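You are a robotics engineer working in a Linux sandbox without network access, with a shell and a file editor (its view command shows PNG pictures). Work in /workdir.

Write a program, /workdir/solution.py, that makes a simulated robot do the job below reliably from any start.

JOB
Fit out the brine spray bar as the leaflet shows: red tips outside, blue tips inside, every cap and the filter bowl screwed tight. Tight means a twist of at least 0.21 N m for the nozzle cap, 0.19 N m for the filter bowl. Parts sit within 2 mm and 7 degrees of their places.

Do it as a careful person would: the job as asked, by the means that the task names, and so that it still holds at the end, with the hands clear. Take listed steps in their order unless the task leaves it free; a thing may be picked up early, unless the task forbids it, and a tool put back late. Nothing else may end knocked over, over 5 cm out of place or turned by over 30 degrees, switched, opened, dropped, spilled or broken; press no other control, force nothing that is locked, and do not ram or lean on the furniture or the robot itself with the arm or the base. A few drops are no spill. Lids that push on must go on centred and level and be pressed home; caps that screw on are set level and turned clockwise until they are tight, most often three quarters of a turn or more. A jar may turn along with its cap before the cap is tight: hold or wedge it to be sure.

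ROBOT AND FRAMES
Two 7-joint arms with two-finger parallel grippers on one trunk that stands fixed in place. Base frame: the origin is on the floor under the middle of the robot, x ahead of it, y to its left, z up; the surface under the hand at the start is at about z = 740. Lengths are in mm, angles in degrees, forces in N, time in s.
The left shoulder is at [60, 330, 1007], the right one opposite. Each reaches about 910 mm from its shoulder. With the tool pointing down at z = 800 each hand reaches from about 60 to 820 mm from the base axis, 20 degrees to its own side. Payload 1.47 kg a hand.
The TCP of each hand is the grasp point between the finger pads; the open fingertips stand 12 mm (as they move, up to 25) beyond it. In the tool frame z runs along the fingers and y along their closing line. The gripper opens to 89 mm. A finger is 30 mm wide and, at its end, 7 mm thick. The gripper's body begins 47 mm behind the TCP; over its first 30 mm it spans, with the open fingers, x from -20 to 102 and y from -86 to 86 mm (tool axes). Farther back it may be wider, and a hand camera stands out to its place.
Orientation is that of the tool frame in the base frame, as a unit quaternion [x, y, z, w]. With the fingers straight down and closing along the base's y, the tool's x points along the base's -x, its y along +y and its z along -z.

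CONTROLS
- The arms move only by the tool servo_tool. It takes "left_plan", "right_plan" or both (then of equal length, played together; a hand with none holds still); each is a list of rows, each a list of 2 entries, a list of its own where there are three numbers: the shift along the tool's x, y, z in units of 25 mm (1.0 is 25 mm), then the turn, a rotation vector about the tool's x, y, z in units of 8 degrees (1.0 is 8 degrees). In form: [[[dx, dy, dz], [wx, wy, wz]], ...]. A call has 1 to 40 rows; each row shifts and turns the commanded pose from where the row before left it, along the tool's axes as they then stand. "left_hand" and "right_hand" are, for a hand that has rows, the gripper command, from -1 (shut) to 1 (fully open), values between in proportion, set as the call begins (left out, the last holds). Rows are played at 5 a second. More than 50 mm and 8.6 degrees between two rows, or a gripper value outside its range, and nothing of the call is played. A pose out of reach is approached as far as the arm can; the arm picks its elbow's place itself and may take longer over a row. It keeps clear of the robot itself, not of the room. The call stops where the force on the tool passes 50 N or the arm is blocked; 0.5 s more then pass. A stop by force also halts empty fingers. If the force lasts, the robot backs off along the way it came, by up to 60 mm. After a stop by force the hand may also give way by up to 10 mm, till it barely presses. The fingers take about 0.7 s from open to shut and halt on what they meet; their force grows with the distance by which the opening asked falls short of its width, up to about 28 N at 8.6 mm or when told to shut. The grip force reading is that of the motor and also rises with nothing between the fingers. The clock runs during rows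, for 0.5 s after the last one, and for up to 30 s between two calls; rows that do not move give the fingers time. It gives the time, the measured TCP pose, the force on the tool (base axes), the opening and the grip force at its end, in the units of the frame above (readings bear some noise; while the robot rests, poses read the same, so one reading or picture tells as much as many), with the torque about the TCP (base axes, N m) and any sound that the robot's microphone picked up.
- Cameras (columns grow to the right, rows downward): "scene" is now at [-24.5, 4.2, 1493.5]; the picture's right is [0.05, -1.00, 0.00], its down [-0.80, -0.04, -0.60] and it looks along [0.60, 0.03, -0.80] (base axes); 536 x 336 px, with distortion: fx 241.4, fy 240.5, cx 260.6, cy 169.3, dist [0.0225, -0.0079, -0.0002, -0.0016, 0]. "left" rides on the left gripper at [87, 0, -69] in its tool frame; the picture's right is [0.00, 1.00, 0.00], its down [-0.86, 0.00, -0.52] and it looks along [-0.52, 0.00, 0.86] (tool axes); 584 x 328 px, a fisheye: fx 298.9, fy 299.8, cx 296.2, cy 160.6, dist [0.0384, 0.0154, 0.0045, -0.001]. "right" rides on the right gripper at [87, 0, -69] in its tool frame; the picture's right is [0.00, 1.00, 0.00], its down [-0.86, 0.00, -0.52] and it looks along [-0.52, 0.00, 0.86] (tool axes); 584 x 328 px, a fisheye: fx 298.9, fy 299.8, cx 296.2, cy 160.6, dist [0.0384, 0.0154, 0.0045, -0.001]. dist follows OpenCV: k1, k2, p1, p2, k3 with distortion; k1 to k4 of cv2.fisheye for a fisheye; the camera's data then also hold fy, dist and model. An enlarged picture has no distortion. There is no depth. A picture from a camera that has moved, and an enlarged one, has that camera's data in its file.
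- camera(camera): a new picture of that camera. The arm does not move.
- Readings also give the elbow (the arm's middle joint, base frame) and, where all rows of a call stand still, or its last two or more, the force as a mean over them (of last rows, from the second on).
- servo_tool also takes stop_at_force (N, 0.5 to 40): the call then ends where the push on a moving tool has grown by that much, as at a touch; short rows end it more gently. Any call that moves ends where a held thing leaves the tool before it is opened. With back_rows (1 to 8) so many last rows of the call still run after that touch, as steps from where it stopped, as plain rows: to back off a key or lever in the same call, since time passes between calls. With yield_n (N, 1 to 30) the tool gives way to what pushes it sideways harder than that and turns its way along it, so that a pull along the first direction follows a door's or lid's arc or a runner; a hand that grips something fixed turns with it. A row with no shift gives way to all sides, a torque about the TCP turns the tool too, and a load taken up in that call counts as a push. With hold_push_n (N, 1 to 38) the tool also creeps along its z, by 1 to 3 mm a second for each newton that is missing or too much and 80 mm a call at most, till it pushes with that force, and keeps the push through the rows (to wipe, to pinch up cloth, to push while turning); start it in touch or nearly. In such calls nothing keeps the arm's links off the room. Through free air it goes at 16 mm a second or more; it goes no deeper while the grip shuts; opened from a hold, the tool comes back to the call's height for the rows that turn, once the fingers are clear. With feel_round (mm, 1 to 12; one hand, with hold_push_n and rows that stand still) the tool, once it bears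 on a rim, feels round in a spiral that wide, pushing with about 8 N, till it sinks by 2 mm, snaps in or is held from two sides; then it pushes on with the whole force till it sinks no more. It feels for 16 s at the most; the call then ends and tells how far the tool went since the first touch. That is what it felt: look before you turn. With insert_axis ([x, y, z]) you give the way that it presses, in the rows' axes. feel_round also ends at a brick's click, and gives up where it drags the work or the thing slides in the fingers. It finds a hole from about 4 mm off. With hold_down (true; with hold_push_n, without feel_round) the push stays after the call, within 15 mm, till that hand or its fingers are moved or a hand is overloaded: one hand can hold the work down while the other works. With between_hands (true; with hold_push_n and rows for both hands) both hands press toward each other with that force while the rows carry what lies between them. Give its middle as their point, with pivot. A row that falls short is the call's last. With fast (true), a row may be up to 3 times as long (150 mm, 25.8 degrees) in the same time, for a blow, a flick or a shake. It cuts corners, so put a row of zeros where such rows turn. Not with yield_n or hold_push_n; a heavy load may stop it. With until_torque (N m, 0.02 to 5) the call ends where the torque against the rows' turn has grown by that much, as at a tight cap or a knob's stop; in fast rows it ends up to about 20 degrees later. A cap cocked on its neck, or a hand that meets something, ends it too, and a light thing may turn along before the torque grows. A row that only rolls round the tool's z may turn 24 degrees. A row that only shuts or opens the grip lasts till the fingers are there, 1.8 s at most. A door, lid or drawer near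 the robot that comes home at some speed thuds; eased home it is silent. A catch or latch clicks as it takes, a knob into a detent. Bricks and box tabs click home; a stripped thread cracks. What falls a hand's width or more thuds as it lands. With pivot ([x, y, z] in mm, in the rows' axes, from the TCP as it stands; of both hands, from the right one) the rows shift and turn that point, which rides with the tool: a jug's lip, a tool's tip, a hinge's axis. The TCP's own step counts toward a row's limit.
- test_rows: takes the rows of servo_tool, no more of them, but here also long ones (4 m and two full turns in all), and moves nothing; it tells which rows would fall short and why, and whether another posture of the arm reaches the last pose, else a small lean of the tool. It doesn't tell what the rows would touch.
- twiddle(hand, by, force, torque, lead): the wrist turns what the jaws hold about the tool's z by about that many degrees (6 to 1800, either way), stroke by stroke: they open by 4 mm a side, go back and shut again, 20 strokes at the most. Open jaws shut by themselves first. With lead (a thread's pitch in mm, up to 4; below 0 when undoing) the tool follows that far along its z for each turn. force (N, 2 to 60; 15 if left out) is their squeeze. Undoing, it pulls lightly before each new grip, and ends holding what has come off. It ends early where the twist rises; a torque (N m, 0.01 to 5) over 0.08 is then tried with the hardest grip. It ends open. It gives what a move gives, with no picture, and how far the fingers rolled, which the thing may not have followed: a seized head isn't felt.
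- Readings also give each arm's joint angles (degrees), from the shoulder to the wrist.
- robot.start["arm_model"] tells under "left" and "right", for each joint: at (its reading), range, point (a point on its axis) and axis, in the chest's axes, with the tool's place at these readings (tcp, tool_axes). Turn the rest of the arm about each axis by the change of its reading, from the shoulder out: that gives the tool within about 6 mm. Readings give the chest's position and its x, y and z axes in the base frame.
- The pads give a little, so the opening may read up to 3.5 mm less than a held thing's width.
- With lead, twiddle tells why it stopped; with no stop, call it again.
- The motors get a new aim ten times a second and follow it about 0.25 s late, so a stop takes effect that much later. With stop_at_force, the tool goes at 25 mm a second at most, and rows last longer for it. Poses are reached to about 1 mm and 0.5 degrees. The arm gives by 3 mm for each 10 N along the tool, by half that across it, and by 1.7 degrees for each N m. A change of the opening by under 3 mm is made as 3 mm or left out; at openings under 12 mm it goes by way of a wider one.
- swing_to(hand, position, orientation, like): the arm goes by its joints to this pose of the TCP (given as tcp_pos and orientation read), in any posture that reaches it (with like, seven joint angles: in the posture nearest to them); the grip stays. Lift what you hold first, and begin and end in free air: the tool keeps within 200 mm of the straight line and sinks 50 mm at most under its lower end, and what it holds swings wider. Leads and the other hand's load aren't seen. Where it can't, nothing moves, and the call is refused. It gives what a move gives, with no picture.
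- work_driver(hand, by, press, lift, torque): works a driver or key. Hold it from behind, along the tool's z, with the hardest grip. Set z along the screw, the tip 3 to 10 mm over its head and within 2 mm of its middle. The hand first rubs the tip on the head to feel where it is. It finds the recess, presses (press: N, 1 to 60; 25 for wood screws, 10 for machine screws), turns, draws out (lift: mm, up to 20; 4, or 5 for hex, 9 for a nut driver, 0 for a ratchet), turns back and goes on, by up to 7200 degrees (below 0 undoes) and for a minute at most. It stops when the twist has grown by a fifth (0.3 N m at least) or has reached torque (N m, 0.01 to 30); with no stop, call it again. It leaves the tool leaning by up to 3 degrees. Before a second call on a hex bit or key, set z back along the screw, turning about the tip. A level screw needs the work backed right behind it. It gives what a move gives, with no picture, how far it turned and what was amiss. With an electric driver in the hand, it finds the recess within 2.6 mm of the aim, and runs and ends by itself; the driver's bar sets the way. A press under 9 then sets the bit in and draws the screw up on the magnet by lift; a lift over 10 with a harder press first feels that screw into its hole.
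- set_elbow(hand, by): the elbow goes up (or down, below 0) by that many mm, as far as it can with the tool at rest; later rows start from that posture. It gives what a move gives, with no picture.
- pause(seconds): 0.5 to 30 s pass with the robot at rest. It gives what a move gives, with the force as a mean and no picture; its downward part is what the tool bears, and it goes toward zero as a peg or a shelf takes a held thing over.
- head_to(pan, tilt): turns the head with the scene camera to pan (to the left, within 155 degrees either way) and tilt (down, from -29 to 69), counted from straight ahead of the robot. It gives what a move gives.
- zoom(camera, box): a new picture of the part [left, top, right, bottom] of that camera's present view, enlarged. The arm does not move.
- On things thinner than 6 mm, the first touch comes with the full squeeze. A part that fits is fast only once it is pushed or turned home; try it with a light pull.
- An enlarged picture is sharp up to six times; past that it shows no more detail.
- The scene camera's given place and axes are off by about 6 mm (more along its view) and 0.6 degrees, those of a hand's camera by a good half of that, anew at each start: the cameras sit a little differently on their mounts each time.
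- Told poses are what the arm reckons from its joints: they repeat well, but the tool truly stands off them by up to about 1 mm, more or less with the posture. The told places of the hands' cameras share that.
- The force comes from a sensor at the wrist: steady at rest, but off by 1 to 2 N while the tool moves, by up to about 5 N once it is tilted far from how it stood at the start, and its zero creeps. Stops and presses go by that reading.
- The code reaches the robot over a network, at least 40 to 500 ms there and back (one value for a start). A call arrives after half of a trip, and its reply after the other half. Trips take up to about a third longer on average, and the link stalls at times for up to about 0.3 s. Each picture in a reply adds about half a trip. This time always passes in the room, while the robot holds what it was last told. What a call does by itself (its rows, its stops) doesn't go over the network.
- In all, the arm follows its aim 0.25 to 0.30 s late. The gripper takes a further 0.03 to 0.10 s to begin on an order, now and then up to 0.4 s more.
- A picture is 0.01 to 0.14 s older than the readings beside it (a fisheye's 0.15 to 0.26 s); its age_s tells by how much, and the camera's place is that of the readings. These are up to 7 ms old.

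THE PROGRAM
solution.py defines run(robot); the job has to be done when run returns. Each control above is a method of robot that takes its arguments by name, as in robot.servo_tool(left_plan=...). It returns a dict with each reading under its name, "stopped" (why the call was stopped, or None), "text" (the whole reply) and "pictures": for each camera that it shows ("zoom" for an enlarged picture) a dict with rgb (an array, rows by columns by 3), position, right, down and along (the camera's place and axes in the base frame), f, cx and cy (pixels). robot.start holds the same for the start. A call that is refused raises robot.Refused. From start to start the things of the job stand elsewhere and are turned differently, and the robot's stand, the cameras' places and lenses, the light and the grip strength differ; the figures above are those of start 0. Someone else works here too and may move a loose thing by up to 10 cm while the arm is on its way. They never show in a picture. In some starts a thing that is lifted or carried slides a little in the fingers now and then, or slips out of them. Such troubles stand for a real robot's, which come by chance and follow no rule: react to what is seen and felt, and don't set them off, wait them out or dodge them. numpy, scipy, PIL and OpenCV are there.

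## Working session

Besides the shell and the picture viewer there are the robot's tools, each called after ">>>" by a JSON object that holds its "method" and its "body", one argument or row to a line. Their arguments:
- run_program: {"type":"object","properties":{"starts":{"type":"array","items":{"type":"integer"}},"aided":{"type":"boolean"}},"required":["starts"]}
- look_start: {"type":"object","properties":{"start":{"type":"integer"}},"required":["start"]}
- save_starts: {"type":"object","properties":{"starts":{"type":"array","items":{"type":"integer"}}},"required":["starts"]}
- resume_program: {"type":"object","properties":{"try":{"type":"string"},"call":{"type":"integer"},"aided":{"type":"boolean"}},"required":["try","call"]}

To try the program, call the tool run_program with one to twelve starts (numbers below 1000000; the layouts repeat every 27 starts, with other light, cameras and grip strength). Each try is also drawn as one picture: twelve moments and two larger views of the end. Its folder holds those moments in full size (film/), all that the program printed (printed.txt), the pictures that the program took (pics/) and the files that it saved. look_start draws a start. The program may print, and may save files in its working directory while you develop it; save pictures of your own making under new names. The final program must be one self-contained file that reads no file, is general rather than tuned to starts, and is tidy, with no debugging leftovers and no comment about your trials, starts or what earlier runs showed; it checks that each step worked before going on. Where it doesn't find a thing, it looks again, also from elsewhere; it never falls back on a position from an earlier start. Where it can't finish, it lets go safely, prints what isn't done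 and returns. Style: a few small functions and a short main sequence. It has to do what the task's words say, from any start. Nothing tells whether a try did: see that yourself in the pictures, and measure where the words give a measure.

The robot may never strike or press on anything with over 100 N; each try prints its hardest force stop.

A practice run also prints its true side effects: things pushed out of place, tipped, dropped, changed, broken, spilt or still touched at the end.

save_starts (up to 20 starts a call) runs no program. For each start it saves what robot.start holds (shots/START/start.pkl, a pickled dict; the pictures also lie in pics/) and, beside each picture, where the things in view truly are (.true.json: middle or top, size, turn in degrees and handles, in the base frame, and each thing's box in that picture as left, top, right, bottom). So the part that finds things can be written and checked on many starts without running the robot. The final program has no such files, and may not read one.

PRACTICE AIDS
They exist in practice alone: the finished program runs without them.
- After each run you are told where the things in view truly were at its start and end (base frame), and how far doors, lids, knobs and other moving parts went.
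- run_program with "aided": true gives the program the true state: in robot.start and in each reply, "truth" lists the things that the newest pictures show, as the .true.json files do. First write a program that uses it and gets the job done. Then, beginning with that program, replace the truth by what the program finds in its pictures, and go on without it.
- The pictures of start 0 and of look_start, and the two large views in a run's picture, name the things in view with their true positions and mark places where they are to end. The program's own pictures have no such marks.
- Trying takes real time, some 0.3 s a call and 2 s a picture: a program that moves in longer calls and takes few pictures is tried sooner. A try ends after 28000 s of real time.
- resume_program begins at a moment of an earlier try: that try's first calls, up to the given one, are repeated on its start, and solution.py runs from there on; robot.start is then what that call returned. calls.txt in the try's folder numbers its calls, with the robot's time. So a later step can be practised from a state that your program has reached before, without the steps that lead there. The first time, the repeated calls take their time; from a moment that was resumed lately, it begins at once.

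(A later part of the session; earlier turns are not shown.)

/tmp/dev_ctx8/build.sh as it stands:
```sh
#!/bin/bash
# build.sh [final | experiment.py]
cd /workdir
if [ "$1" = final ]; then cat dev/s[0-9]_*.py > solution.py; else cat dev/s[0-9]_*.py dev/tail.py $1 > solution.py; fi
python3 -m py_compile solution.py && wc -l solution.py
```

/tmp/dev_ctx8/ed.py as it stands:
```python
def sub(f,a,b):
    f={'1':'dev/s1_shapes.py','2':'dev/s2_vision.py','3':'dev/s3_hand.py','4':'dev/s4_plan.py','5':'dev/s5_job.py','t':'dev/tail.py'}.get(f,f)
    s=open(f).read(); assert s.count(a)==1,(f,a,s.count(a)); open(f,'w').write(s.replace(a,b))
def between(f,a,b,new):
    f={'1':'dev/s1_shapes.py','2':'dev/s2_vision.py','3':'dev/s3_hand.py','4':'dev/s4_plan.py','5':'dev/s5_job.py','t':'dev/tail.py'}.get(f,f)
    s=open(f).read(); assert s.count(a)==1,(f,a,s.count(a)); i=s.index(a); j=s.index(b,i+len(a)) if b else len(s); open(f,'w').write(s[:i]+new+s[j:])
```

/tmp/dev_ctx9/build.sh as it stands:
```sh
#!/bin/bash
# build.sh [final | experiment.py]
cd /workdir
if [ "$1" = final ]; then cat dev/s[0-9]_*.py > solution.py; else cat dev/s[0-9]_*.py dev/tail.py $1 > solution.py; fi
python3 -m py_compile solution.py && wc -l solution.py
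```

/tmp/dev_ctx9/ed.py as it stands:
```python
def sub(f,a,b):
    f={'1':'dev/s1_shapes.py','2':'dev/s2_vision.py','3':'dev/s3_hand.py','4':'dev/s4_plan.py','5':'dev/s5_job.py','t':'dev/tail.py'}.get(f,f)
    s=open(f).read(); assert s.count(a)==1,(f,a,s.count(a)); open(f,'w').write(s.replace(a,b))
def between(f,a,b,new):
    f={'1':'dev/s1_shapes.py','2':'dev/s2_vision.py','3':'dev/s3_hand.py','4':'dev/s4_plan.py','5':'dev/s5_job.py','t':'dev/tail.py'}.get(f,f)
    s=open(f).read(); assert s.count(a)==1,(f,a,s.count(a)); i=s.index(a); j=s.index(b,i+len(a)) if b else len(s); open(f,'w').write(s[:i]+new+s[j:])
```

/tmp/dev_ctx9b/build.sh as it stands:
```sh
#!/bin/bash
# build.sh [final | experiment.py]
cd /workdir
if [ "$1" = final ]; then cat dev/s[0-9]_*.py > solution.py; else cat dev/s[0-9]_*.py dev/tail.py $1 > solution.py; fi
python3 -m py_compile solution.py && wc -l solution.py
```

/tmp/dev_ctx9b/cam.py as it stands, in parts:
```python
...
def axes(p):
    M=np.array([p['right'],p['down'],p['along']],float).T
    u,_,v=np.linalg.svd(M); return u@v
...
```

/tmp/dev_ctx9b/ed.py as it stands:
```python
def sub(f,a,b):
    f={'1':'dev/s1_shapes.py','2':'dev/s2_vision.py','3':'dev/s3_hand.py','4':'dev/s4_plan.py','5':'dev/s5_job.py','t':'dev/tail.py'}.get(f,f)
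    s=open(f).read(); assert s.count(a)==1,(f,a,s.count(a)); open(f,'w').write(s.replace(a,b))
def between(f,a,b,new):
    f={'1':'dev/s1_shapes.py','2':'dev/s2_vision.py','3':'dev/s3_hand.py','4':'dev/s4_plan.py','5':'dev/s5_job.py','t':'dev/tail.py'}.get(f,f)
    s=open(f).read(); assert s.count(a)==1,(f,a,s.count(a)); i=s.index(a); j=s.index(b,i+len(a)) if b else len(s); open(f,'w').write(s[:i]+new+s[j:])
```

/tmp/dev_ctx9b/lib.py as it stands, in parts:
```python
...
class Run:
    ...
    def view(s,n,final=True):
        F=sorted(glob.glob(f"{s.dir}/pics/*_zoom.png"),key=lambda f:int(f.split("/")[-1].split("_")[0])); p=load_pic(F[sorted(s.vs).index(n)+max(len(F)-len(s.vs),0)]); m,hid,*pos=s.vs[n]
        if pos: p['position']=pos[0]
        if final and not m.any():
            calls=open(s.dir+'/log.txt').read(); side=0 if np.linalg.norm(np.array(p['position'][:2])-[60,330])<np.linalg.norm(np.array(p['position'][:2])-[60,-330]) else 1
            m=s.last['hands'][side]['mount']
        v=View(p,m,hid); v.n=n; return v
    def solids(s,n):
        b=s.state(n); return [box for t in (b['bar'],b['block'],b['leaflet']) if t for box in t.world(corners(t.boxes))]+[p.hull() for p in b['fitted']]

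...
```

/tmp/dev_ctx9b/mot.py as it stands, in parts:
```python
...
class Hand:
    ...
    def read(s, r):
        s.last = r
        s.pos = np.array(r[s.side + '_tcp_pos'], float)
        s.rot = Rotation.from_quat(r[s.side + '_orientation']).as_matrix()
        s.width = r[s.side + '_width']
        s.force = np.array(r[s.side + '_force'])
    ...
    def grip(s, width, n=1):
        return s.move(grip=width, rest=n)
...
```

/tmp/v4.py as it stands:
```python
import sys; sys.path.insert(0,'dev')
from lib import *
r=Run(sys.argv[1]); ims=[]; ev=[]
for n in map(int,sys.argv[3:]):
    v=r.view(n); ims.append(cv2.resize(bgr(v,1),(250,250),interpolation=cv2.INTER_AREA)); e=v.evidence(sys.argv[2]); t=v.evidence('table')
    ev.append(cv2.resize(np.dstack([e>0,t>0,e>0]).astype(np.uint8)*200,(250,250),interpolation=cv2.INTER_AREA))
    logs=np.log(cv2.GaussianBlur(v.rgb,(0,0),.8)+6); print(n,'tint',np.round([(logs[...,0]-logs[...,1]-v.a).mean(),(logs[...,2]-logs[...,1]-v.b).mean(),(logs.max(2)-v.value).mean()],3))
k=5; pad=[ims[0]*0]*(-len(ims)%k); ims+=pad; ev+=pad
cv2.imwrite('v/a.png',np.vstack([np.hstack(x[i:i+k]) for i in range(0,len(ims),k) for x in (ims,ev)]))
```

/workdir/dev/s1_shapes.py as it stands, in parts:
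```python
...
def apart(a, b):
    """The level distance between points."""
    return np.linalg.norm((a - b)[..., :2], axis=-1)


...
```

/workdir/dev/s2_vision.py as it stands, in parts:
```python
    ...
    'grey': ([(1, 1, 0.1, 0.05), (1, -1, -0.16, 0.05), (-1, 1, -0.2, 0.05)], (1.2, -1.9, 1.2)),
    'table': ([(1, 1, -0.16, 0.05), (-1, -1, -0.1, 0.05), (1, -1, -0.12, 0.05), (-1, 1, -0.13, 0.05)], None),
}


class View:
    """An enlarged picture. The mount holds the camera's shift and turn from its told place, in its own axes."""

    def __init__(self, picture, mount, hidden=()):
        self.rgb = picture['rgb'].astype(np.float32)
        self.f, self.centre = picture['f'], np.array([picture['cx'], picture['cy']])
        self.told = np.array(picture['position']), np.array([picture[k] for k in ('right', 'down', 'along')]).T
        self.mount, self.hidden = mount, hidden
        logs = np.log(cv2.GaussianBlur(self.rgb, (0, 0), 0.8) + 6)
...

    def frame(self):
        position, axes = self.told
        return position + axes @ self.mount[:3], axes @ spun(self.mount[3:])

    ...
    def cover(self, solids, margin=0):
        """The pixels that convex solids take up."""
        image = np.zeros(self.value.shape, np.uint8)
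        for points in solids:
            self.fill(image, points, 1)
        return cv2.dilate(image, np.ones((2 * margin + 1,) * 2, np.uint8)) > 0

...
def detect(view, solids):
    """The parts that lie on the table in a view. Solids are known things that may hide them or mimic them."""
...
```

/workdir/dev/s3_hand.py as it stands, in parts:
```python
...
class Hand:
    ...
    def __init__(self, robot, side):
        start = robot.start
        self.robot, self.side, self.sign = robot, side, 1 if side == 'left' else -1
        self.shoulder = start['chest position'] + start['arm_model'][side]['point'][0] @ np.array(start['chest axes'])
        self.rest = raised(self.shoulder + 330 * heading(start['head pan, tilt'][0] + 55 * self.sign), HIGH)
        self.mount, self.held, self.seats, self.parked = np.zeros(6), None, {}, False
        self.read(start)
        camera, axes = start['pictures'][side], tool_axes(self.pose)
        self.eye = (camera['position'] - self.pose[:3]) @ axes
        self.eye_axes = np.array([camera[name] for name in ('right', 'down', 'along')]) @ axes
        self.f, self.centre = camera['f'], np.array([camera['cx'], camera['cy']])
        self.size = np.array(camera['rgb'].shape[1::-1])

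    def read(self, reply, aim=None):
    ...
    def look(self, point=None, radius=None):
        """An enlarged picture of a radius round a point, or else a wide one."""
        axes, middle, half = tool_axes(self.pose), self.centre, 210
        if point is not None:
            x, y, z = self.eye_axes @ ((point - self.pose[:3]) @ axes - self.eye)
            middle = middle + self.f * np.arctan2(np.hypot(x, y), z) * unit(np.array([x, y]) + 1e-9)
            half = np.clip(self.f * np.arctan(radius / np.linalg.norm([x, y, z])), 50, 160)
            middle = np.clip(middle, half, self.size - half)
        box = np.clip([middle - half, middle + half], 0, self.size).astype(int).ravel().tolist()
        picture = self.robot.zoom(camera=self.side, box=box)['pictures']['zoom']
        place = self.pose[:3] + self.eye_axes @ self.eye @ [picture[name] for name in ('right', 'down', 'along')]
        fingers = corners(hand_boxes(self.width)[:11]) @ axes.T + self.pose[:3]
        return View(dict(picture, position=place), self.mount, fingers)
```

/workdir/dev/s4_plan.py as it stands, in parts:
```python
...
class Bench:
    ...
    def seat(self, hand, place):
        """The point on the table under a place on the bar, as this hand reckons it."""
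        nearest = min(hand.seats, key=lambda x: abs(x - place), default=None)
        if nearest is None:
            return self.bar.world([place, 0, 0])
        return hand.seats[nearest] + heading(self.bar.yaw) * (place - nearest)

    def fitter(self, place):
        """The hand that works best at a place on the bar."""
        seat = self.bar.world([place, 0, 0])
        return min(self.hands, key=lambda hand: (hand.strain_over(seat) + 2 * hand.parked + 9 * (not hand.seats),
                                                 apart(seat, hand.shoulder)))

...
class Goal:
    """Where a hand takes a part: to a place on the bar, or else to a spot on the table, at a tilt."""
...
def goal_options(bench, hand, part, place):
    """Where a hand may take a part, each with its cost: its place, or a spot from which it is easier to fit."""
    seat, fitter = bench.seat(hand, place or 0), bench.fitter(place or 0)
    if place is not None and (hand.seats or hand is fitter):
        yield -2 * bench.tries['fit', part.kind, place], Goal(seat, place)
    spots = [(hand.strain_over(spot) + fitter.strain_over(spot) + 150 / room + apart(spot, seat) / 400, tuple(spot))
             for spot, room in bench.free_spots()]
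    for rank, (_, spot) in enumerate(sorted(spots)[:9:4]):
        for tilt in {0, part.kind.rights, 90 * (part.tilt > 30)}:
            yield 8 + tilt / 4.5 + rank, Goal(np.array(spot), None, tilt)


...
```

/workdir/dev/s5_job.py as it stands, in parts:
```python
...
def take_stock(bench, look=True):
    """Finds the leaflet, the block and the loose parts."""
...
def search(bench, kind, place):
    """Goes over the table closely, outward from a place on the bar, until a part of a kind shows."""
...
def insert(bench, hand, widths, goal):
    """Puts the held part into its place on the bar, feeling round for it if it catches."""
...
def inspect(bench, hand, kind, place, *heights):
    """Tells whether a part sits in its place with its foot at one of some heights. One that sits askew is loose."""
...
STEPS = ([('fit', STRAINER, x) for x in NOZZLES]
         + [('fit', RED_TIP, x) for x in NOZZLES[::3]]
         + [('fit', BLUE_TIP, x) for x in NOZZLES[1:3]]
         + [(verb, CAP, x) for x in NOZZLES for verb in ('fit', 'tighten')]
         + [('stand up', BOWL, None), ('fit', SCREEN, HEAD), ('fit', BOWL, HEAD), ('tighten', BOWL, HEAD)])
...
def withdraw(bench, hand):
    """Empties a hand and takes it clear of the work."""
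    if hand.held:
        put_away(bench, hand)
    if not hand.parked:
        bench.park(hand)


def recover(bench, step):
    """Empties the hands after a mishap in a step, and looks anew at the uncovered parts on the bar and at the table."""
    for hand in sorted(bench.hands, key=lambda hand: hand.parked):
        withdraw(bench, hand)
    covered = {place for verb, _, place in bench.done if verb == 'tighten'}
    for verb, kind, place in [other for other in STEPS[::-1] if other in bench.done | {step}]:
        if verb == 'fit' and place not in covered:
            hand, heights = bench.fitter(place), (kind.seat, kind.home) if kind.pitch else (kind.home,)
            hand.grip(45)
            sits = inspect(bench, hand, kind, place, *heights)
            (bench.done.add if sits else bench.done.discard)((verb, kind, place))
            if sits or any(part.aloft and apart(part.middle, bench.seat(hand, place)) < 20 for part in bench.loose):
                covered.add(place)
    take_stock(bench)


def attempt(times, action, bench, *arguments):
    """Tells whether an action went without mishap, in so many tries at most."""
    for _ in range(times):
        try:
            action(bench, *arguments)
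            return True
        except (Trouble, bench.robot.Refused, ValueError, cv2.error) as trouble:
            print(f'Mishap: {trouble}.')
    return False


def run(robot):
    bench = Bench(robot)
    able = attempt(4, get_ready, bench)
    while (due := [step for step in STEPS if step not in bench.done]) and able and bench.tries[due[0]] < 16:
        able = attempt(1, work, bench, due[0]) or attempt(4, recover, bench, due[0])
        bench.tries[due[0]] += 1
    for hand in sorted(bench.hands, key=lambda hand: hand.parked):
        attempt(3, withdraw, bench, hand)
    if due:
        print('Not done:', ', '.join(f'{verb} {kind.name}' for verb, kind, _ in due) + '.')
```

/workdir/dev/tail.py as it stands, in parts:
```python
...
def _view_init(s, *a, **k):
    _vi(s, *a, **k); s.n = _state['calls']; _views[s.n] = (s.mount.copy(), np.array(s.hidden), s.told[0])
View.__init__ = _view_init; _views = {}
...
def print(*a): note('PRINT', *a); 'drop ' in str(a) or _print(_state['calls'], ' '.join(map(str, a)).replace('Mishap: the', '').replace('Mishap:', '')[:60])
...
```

```bash
cd /workdir && python3 - <<'EOF'
import sys; sys.path.insert(0,'dev')
from ed import *
between('2','class View:','    def frame(self):','''def tones(rgb):
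    """For each pixel: log(R/G), log(B/G) and the log of its brightness."""
    red, green, blue = np.log(cv2.GaussianBlur(rgb.astype(np.float32), (0, 0), 0.8) + 6).transpose(2, 0, 1)
    return np.array([red - green, blue - green, np.max([red, green, blue], 0)])


def table_tones(image, earlier):
    """The table's tones in a picture. A camera keeps its colour cast, so its earlier pictures tell what to expect."""
    a, b, value = image
    greenish = (a + b < -0.12) & (a + b > -0.5) & (abs(a - b) < 0.4) & (value > 4.1)
    if greenish.mean() > 0.2:
        earlier.append(np.median(image[:, greenish], 1))
    usual = np.median(earlier, 0)
    table = (np.hypot(a - usual[0], b - usual[1]) < 0.07) & (value > 4.1)
    return np.float32(np.median(image[:, table], 1) if table.mean() > 0.05 else usual)


class View:
    """An enlarged picture. The mount holds the camera's shift and turn from its told place, in its own axes."""

    def __init__(self, picture, mount, tints, hidden):
        self.f, self.centre = picture['f'], np.array([picture['cx'], picture['cy']])
        self.told = np.array(picture['position']), np.array([picture[k] for k in ('right', 'down', 'along')]).T
        self.mount, self.hidden = mount, hidden
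        image = tones(picture['rgb'])
        tint = table_tones(image, tints)
        self.a, self.b, self.value = image - tint[:, None, None]
        self.blind = self.cover(hidden, 3).astype(np.float32)
        self.balanced = picture['rgb'] * np.exp(-np.float32([tint[0], 0, tint[1]]) - tint[2])

''')
sub('3','''        self.size = np.array(camera['rgb'].shape[1::-1])
''','''        self.size, self.tints = np.array(camera['rgb'].shape[1::-1]), [TABLE_TONES]
        table_tones(tones(camera['rgb']), self.tints)
''')
sub('3','return View(dict(picture, position=place), self.mount, fingers)','return View(dict(picture, position=place), self.mount, self.tints, fingers)')
sub('2',"""-1, 1, -0.13, 0.05)], None),
}
""","""-1, 1, -0.13, 0.05)], None),
}
TABLE_TONES = (-0.11, -0.14, 5.0)   # in a camera without a colour cast
""")
EOF
grep -n "\.rgb" dev/s[0-9]_*.py; sed -n 80,200p dev/tail.py; cat dev/resume.py; head -3 runs/040_start70/calls.txt; grep zoom runs/040_start70/calls.txt | head -3; cat dev/t13.py
```

```text
_print = print
def print(*a): note('PRINT', *a); 'drop ' in str(a) or _print(_state['calls'], ' '.join(map(str, a)).replace('Mishap: the', '').replace('Mishap:', '')[:60])
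_dropping = False
def dump(name):
    b = _state['bench']; d = dict(b.__dict__, robot=None, tries=None, fitted=b.fitted, done=[(v, k.name, p) for v, k, p in b.done], hands=[dict(h.__dict__, robot=None) for h in b.hands], views=[v.n for v in b.views])
    def plain(x):
        if isinstance(x, Part): return ('Part', x.kind.name, x.middle, x.axis)
        if isinstance(x, Fixture): return ('Fixture', x.boxes, x.origin, x.yaw)
        if isinstance(x, list): return [plain(y) for y in x]
        if isinstance(x, dict): return {k: plain(v) for k, v in x.items()}
        return x
    _dumps[_state['calls']] = plain(d); pickle.dump((_dumps, _views), open('state.pkl', 'wb'))
_dumps = {}
_work = work
def work(*a): dump(0); return _work(*a)
def run(robot):
    global _out
    _out = open('log.txt', 'w')
    try: (globals().get('experiment') or _run)(_Robot(robot))
    except Exception: note(traceback.format_exc()); _print(traceback.format_exc()[-130:])
    if "bench" in _state: dump(0)
# resume.py RUN CALL [extra.py]: builds a solution that goes on from the state of an earlier try
import sys,base64,subprocess; sys.path.insert(0,'dev')
from lib import *
r=Run(sys.argv[1]); n=int(sys.argv[2]); d,_=pickle.load(open(r.dir+'/state.pkl','rb')); s=d[max(k for k in d if k<=n)]
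s0=pickle.load(open(f'shots/{r.start%27}/start.pkl','rb')) if glob.glob(f'shots/{r.start%27}/start.pkl') else pickle.load(open('shots/0/start.pkl','rb'))
blob=base64.b64encode(pickle.dumps((s,s0['arm_model']))).decode()
open('dev/xr.py','w').write(f'''
import base64
_s, _arm = pickle.loads(base64.b64decode({blob!r}))
def _un(x):
    if isinstance(x, tuple) and x and isinstance(x[0], str): return Part({{k.name: k for k in KINDS}}[x[1]], x[2], x[3], 0.8) if x[0] == 'Part' else Fixture(*x[1:])
    return [_un(y) for y in x] if isinstance(x, list) else x
def get_ready(b):
    for k in 'bar block leaflet loose surveys'.split(): setattr(b, k, _un(_s[k]))
    for h, d in zip(b.hands, _s['hands']):
        h.mount[:], h.seats, h.eye, h.eye_axes = d['mount'], d['seats'], d['eye'], d['eye_axes']
    KN = {{k.name: k for k in KINDS}}
    if 'done' in _s: b.done = {{(v, KN[k], p) for v, k, p in _s['done']}}
    else:
        b.done = {{(v, p.kind, round((p.middle - b.bar.origin) @ heading(b.bar.yaw))) for p in _un(_s['fitted']) for v in ('fit', 'tighten')[:1 + (p.kind.pitch > 0)]}}
    recover(b, [s for s in STEPS if s not in b.done][0])
def experiment(robot):
    r = robot.pause(seconds=0.5); pics = {{k: robot.camera(camera=k)['pictures'][k] for k in ('left', 'right')}}
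    robot.start = dict(r, arm_model=_arm, pictures=pics); _state['last'] = robot.start
    _run(robot)
''')
print(subprocess.run(['dev/build.sh','dev/xr.py '+' '.join(sys.argv[3:])],capture_output=True,text=True))
1 1.3 s servo_tool
2 6.3 s servo_tool
3 7.8 s servo_tool
6 12.5 s zoom
9 17.2 s zoom
14 32.4 s zoom
# compares detect of the sections with that of an older copy over the views of runs: t13.py OLD run...
import sys,re; sys.path.insert(0,'dev')
from t8 import *
old=dict(globals()); src=open(sys.argv[1]).read(); exec(src[src.index('def paint('):],old)
def f(p): return f'{p.kind.name}{p.middle[:2].round().astype(int).tolist()}t{p.tilt:.0f}b{bearing(p.axis):.0f}s{p.score:.2f}'
for name in sys.argv[2:]:
    r=Run(name); ns=[int(m) for m in re.findall(r'detect V(\d+)',open(r.dir+'/log.txt').read())]; ns=list(dict.fromkeys(ns)); cnt=Counter(); out=[]
    for n in ns[::2]:
        v=r.view(n); s=r.solids(n); A=old['detect'](v,s); B=detect(v,s); cnt['all']+=len(B)
        same=lambda p,q: p.kind is q.kind and np.linalg.norm(p.middle-q.middle)<2.5 and p.axis@q.axis>.95
        for sign,X,Y in (('-',A,B),('+',B,A)):
            for p in X:
                if not any(same(p,q) for q in Y): cnt[sign]+=1; out.append((sign,n,p))
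    print(name,cnt,flush=True); pickle.dump([(s,n,p.kind.name,p.middle,p.axis,p.score) for s,n,p in out],open(f'/tmp/diff_{name}.pkl','wb'))
```

```bash
cd /workdir && ls runs/040_start70/pics | head -3; cat runs/040_start70/pics/$(ls runs/040_start70/pics | grep zoom.json | head -1); python3 - <<'EOF'
import sys; sys.path.insert(0,'dev')
from ed import *
sub('t',"_views[s.n] = (s.mount.copy(), np.array(s.hidden), s.told[0])","_views[s.n] = (s.mount.copy(), np.array(s.hidden), s.told[0], np.median(a[2], 0))")
sub('dev/lib.py',"v=View(p,m,hid); v.n=n; return v","""if len(pos)>1: tints=[pos[1]]*5
        else: tints=[TABLE_TONES]; table_tones(tones(p['rgb']),tints)
        v=View(p,m,tints,hid); v.n=n; v.rgb=p['rgb'].astype(np.float32); return v""")
EOF
rm -f v/a.png; python3 /tmp/v4.py 040_start70 grey 676 705 792 800 819 856 883 887 893 895
```

```text
000_left.json
000_left.png
000_right.json
{"position": [425.0, 507.8, 1119.0], "right": [0.3774, 0.926, -0.0031], "down": [0.7937, -0.3218, 0.5162], "along": [0.4771, -0.1973, -0.8564], "f": 318.6, "cx": 292.2, "cy": 286.0, "age_s": 0.193}676 tint [-0.02 -0.24  4.96]
705 tint [-0.02 -0.25  4.93]
792 tint [-0.03 -0.25  5.05]
800 tint [-0.02 -0.26  4.74]
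819 tint [-0.03 -0.25  4.95]
856 tint [-0.03 -0.25  5.01]
883 tint [-0.02 -0.26  4.81]
887 tint [-0.02 -0.26  4.86]
893 tint [-0.02 -0.25  4.95]
895 tint [-0.02 -0.26  4.84]
```

View /workdir/v/a.png

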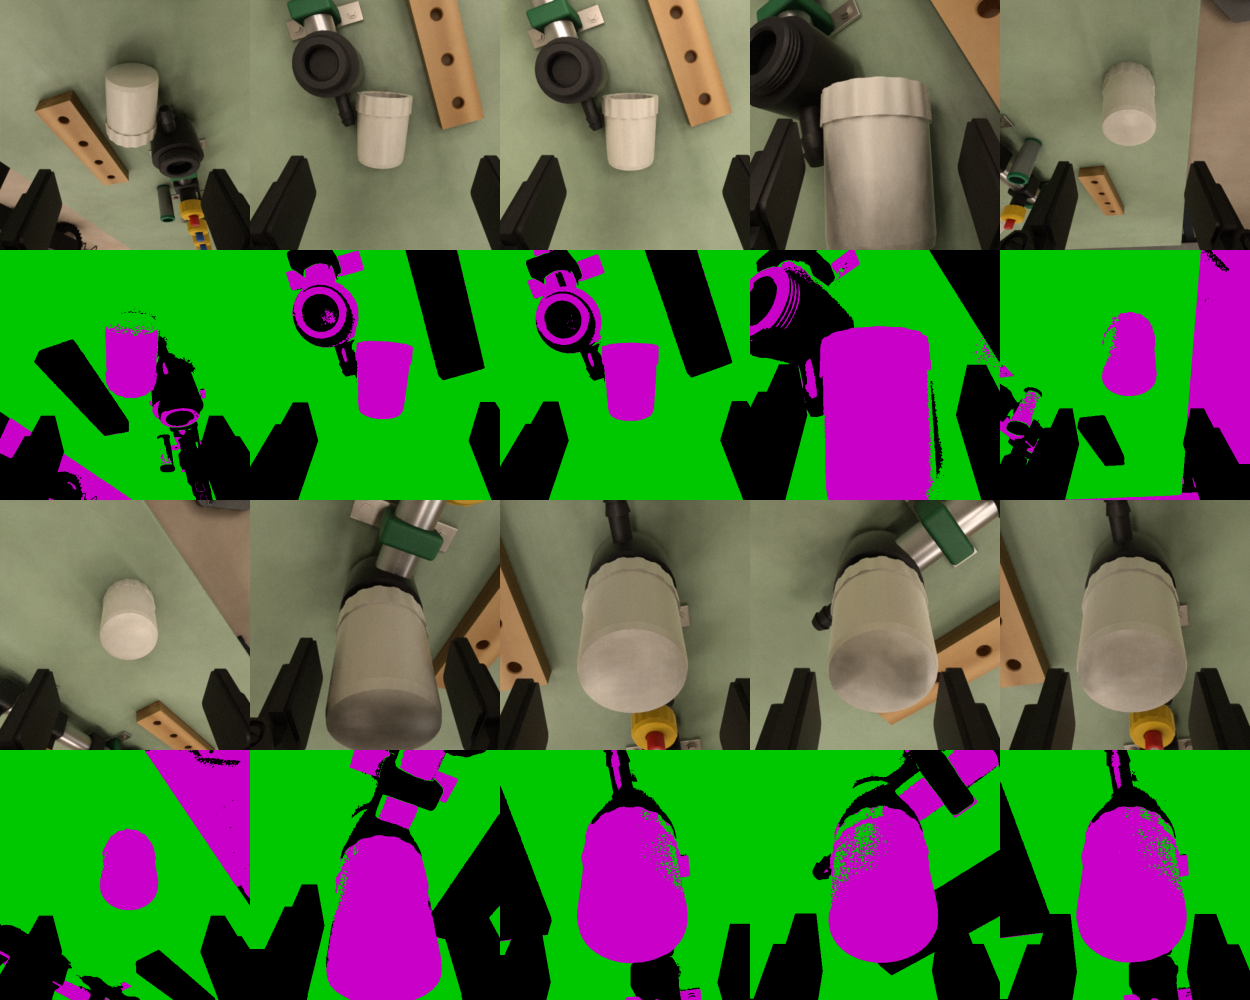

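```bash
cd /workdir && python3 - <<'EOF'
import sys; sys.path.insert(0,'dev')
from ed import *
between('5','def recover(','def attempt(','''def recover(bench):
    """Empties the hands after a mishap, and looks anew at the uncovered parts on the bar and at the table."""
    for hand in sorted(bench.hands, key=lambda hand: hand.parked):
        withdraw(bench, hand)
    covered = {place for verb, _, place in bench.done if verb == 'tighten'}
    for step in [step for step in STEPS[::-1] if step in bench.tries]:
        verb, kind, place = step
        if verb == 'fit' and place not in covered:
            hand, heights = bench.fitter(place), (kind.seat, kind.home) if kind.pitch else (kind.home,)
            hand.grip(45)
            sits = inspect(bench, hand, kind, place, *heights)
            stack = {earlier for earlier in STEPS[:STEPS.index(step) + 1] if earlier[2] == place}
            bench.done = bench.done | stack if sits else bench.done - {step}
            if sits or any(part.aloft and apart(part.middle, bench.seat(hand, place)) < 20 for part in bench.loose):
                covered.add(place)
    take_stock(bench)


''')
sub('5','''        able = attempt(1, work, bench, due[0]) or attempt(4, recover, bench, due[0])
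        bench.tries[due[0]] += 1
''','''        bench.tries[due[0]] += 1
        able = attempt(1, work, bench, due[0]) or attempt(4, recover, bench)
''')
sub('4',"yield -2 * bench.tries['fit', part.kind, place], Goal(seat, place)","yield 2 - 2 * bench.tries['fit', part.kind, place], Goal(seat, place)")
sub('dev/resume.py',"    recover(b, [s for s in STEPS if s not in b.done][0])","    b.tries.update([*b.done, [s for s in STEPS if s not in b.done][0]]); recover(b)")
EOF
cat > /tmp/l1.py <<'EOF'
import re,glob,numpy as np
for f in sorted(glob.glob('/workdir/runs/0[2-4]*/log.txt')):
    L=open(f).read().split('\n'); P=[];B=[]
    for i,l in enumerate(L):
        if 'place_fixture' in l and 'place_fixture' in L[i+1] :
            for l_,X in ((l,P),(L[i+1],B)):
                m=re.search(r'F\[\[\s*(\S+)\s+(\S+)\s*\] (\S+)\]',l_); X.append([float(x) for x in m.groups()] if m else [np.nan]*3)
    for n,X in (('leaflet',P),('block',B)):
        X=np.array(X)
        if len(X):
            d=np.linalg.norm(X[:,:2]-np.nanmedian(X[:,:2],0),axis=1)
            if np.nanmax(d)>20 or np.isnan(d[0]): print(f.split('/')[-2],n,len(X),'none',np.isnan(d).sum(),d[d>20].round())
EOF
python3 /tmp/l1.py 2>&1 | tail -30
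```

```text
038_start70 leaflet 7 none 2 [604.]
040_start70 leaflet 22 none 8 [257. 263. 254. 352. 258. 277. 281. 250. 263. 254. 352. 258. 278. 281.]
```

```bash
cd /workdir && cat > /tmp/p1.py <<'EOF'
import sys,re; sys.path.insert(0,'dev')
from t8 import *
import lib
rng=np.random.default_rng(0); LP=lib.load_pic
P={'none':lambda x:x,'dark.55':lambda x:x*.55,'bright1.35':lambda x:x*1.35,'warm':lambda x:x*[1.12,1,.88],'cold':lambda x:x*[.88,1,1.12],'green':lambda x:x*[.94,1,.94],'mag':lambda x:x*[1.04,1,1.04],
   'blur':lambda x:cv2.GaussianBlur(x,(0,0),1.3),'noise':lambda x:x+cv2.GaussianBlur(rng.normal(0,12,x.shape),(0,0),1.0)}
for name in sys.argv[1:]:
    r=Run(name); ns=[int(m) for m in re.findall(r'detect V(\d+)',open(r.dir+'/log.txt').read())]; ns=list(dict.fromkeys(ns))[::2]; base={}
    for k,fn in P.items():
        def lp(f):
            p=LP(f); p['rgb']=np.clip(fn(p['rgb'].astype(np.float32)),0,255).astype(np.uint8); return p
        lib.load_pic=lp; cnt=Counter()
        for n in ns:
            B=detect(r.view(n),r.solids(n)); A=base.setdefault(n,B); cnt['all']+=len(B)
            same=lambda p,q: p.kind is q.kind and np.linalg.norm(p.middle-q.middle)<4 and p.axis@q.axis>.9
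            for sign,X,Y in (('-',A,B),('+',B,A)):
                for p in X:
                    if not any(same(p,q) for q in Y): cnt[sign+p.kind.name]+=1
        print(name,k,dict(cnt),flush=True)
EOF
export OMP_NUM_THREADS=1; (python3 /tmp/p1.py 040_start61 > /tmp/o1 2>&1 & python3 /tmp/p1.py 039_start57 > /tmp/o2 2>&1; wait); cat /tmp/o1 /tmp/o2
```

```text
040_start61 none {'all': 31}
040_start61 dark.55 {'all': 30, '+strainer': 1, '-strainer': 1, '-blue tip': 1}
040_start61 bright1.35 {'all': 32, '+strainer': 1}
040_start61 warm {'all': 31}
040_start61 cold {'all': 30, '-blue tip': 1}
040_start61 green {'all': 31}
040_start61 mag {'all': 31}
040_start61 blur {'all': 27, '-strainer': 3, '-blue tip': 1}
040_start61 noise {'all': 29, '-strainer': 1, '-blue tip': 1}
039_start57 none {'all': 30}
039_start57 dark.55 {'all': 30}
039_start57 bright1.35 {'all': 31, '+strainer': 1}
039_start57 warm {'all': 30}
039_start57 cold {'all': 30}
039_start57 green {'all': 30}
039_start57 mag {'all': 23, '-cap': 2, '-strainer': 4, '-blue tip': 1}
039_start57 blur {'all': 30, '-strainer': 3, '+strainer': 3}
039_start57 noise {'all': 31, '+strainer': 1}
```

```bash
cd /workdir && python3 - <<'EOF'
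import sys; sys.path.insert(0,'dev')
from ed import *
sub('2','greenish = (a + b < -0.12)','greenish = (a + b < -0.1)')
EOF
dev/build.sh
```

```text
1648 solution.py
```

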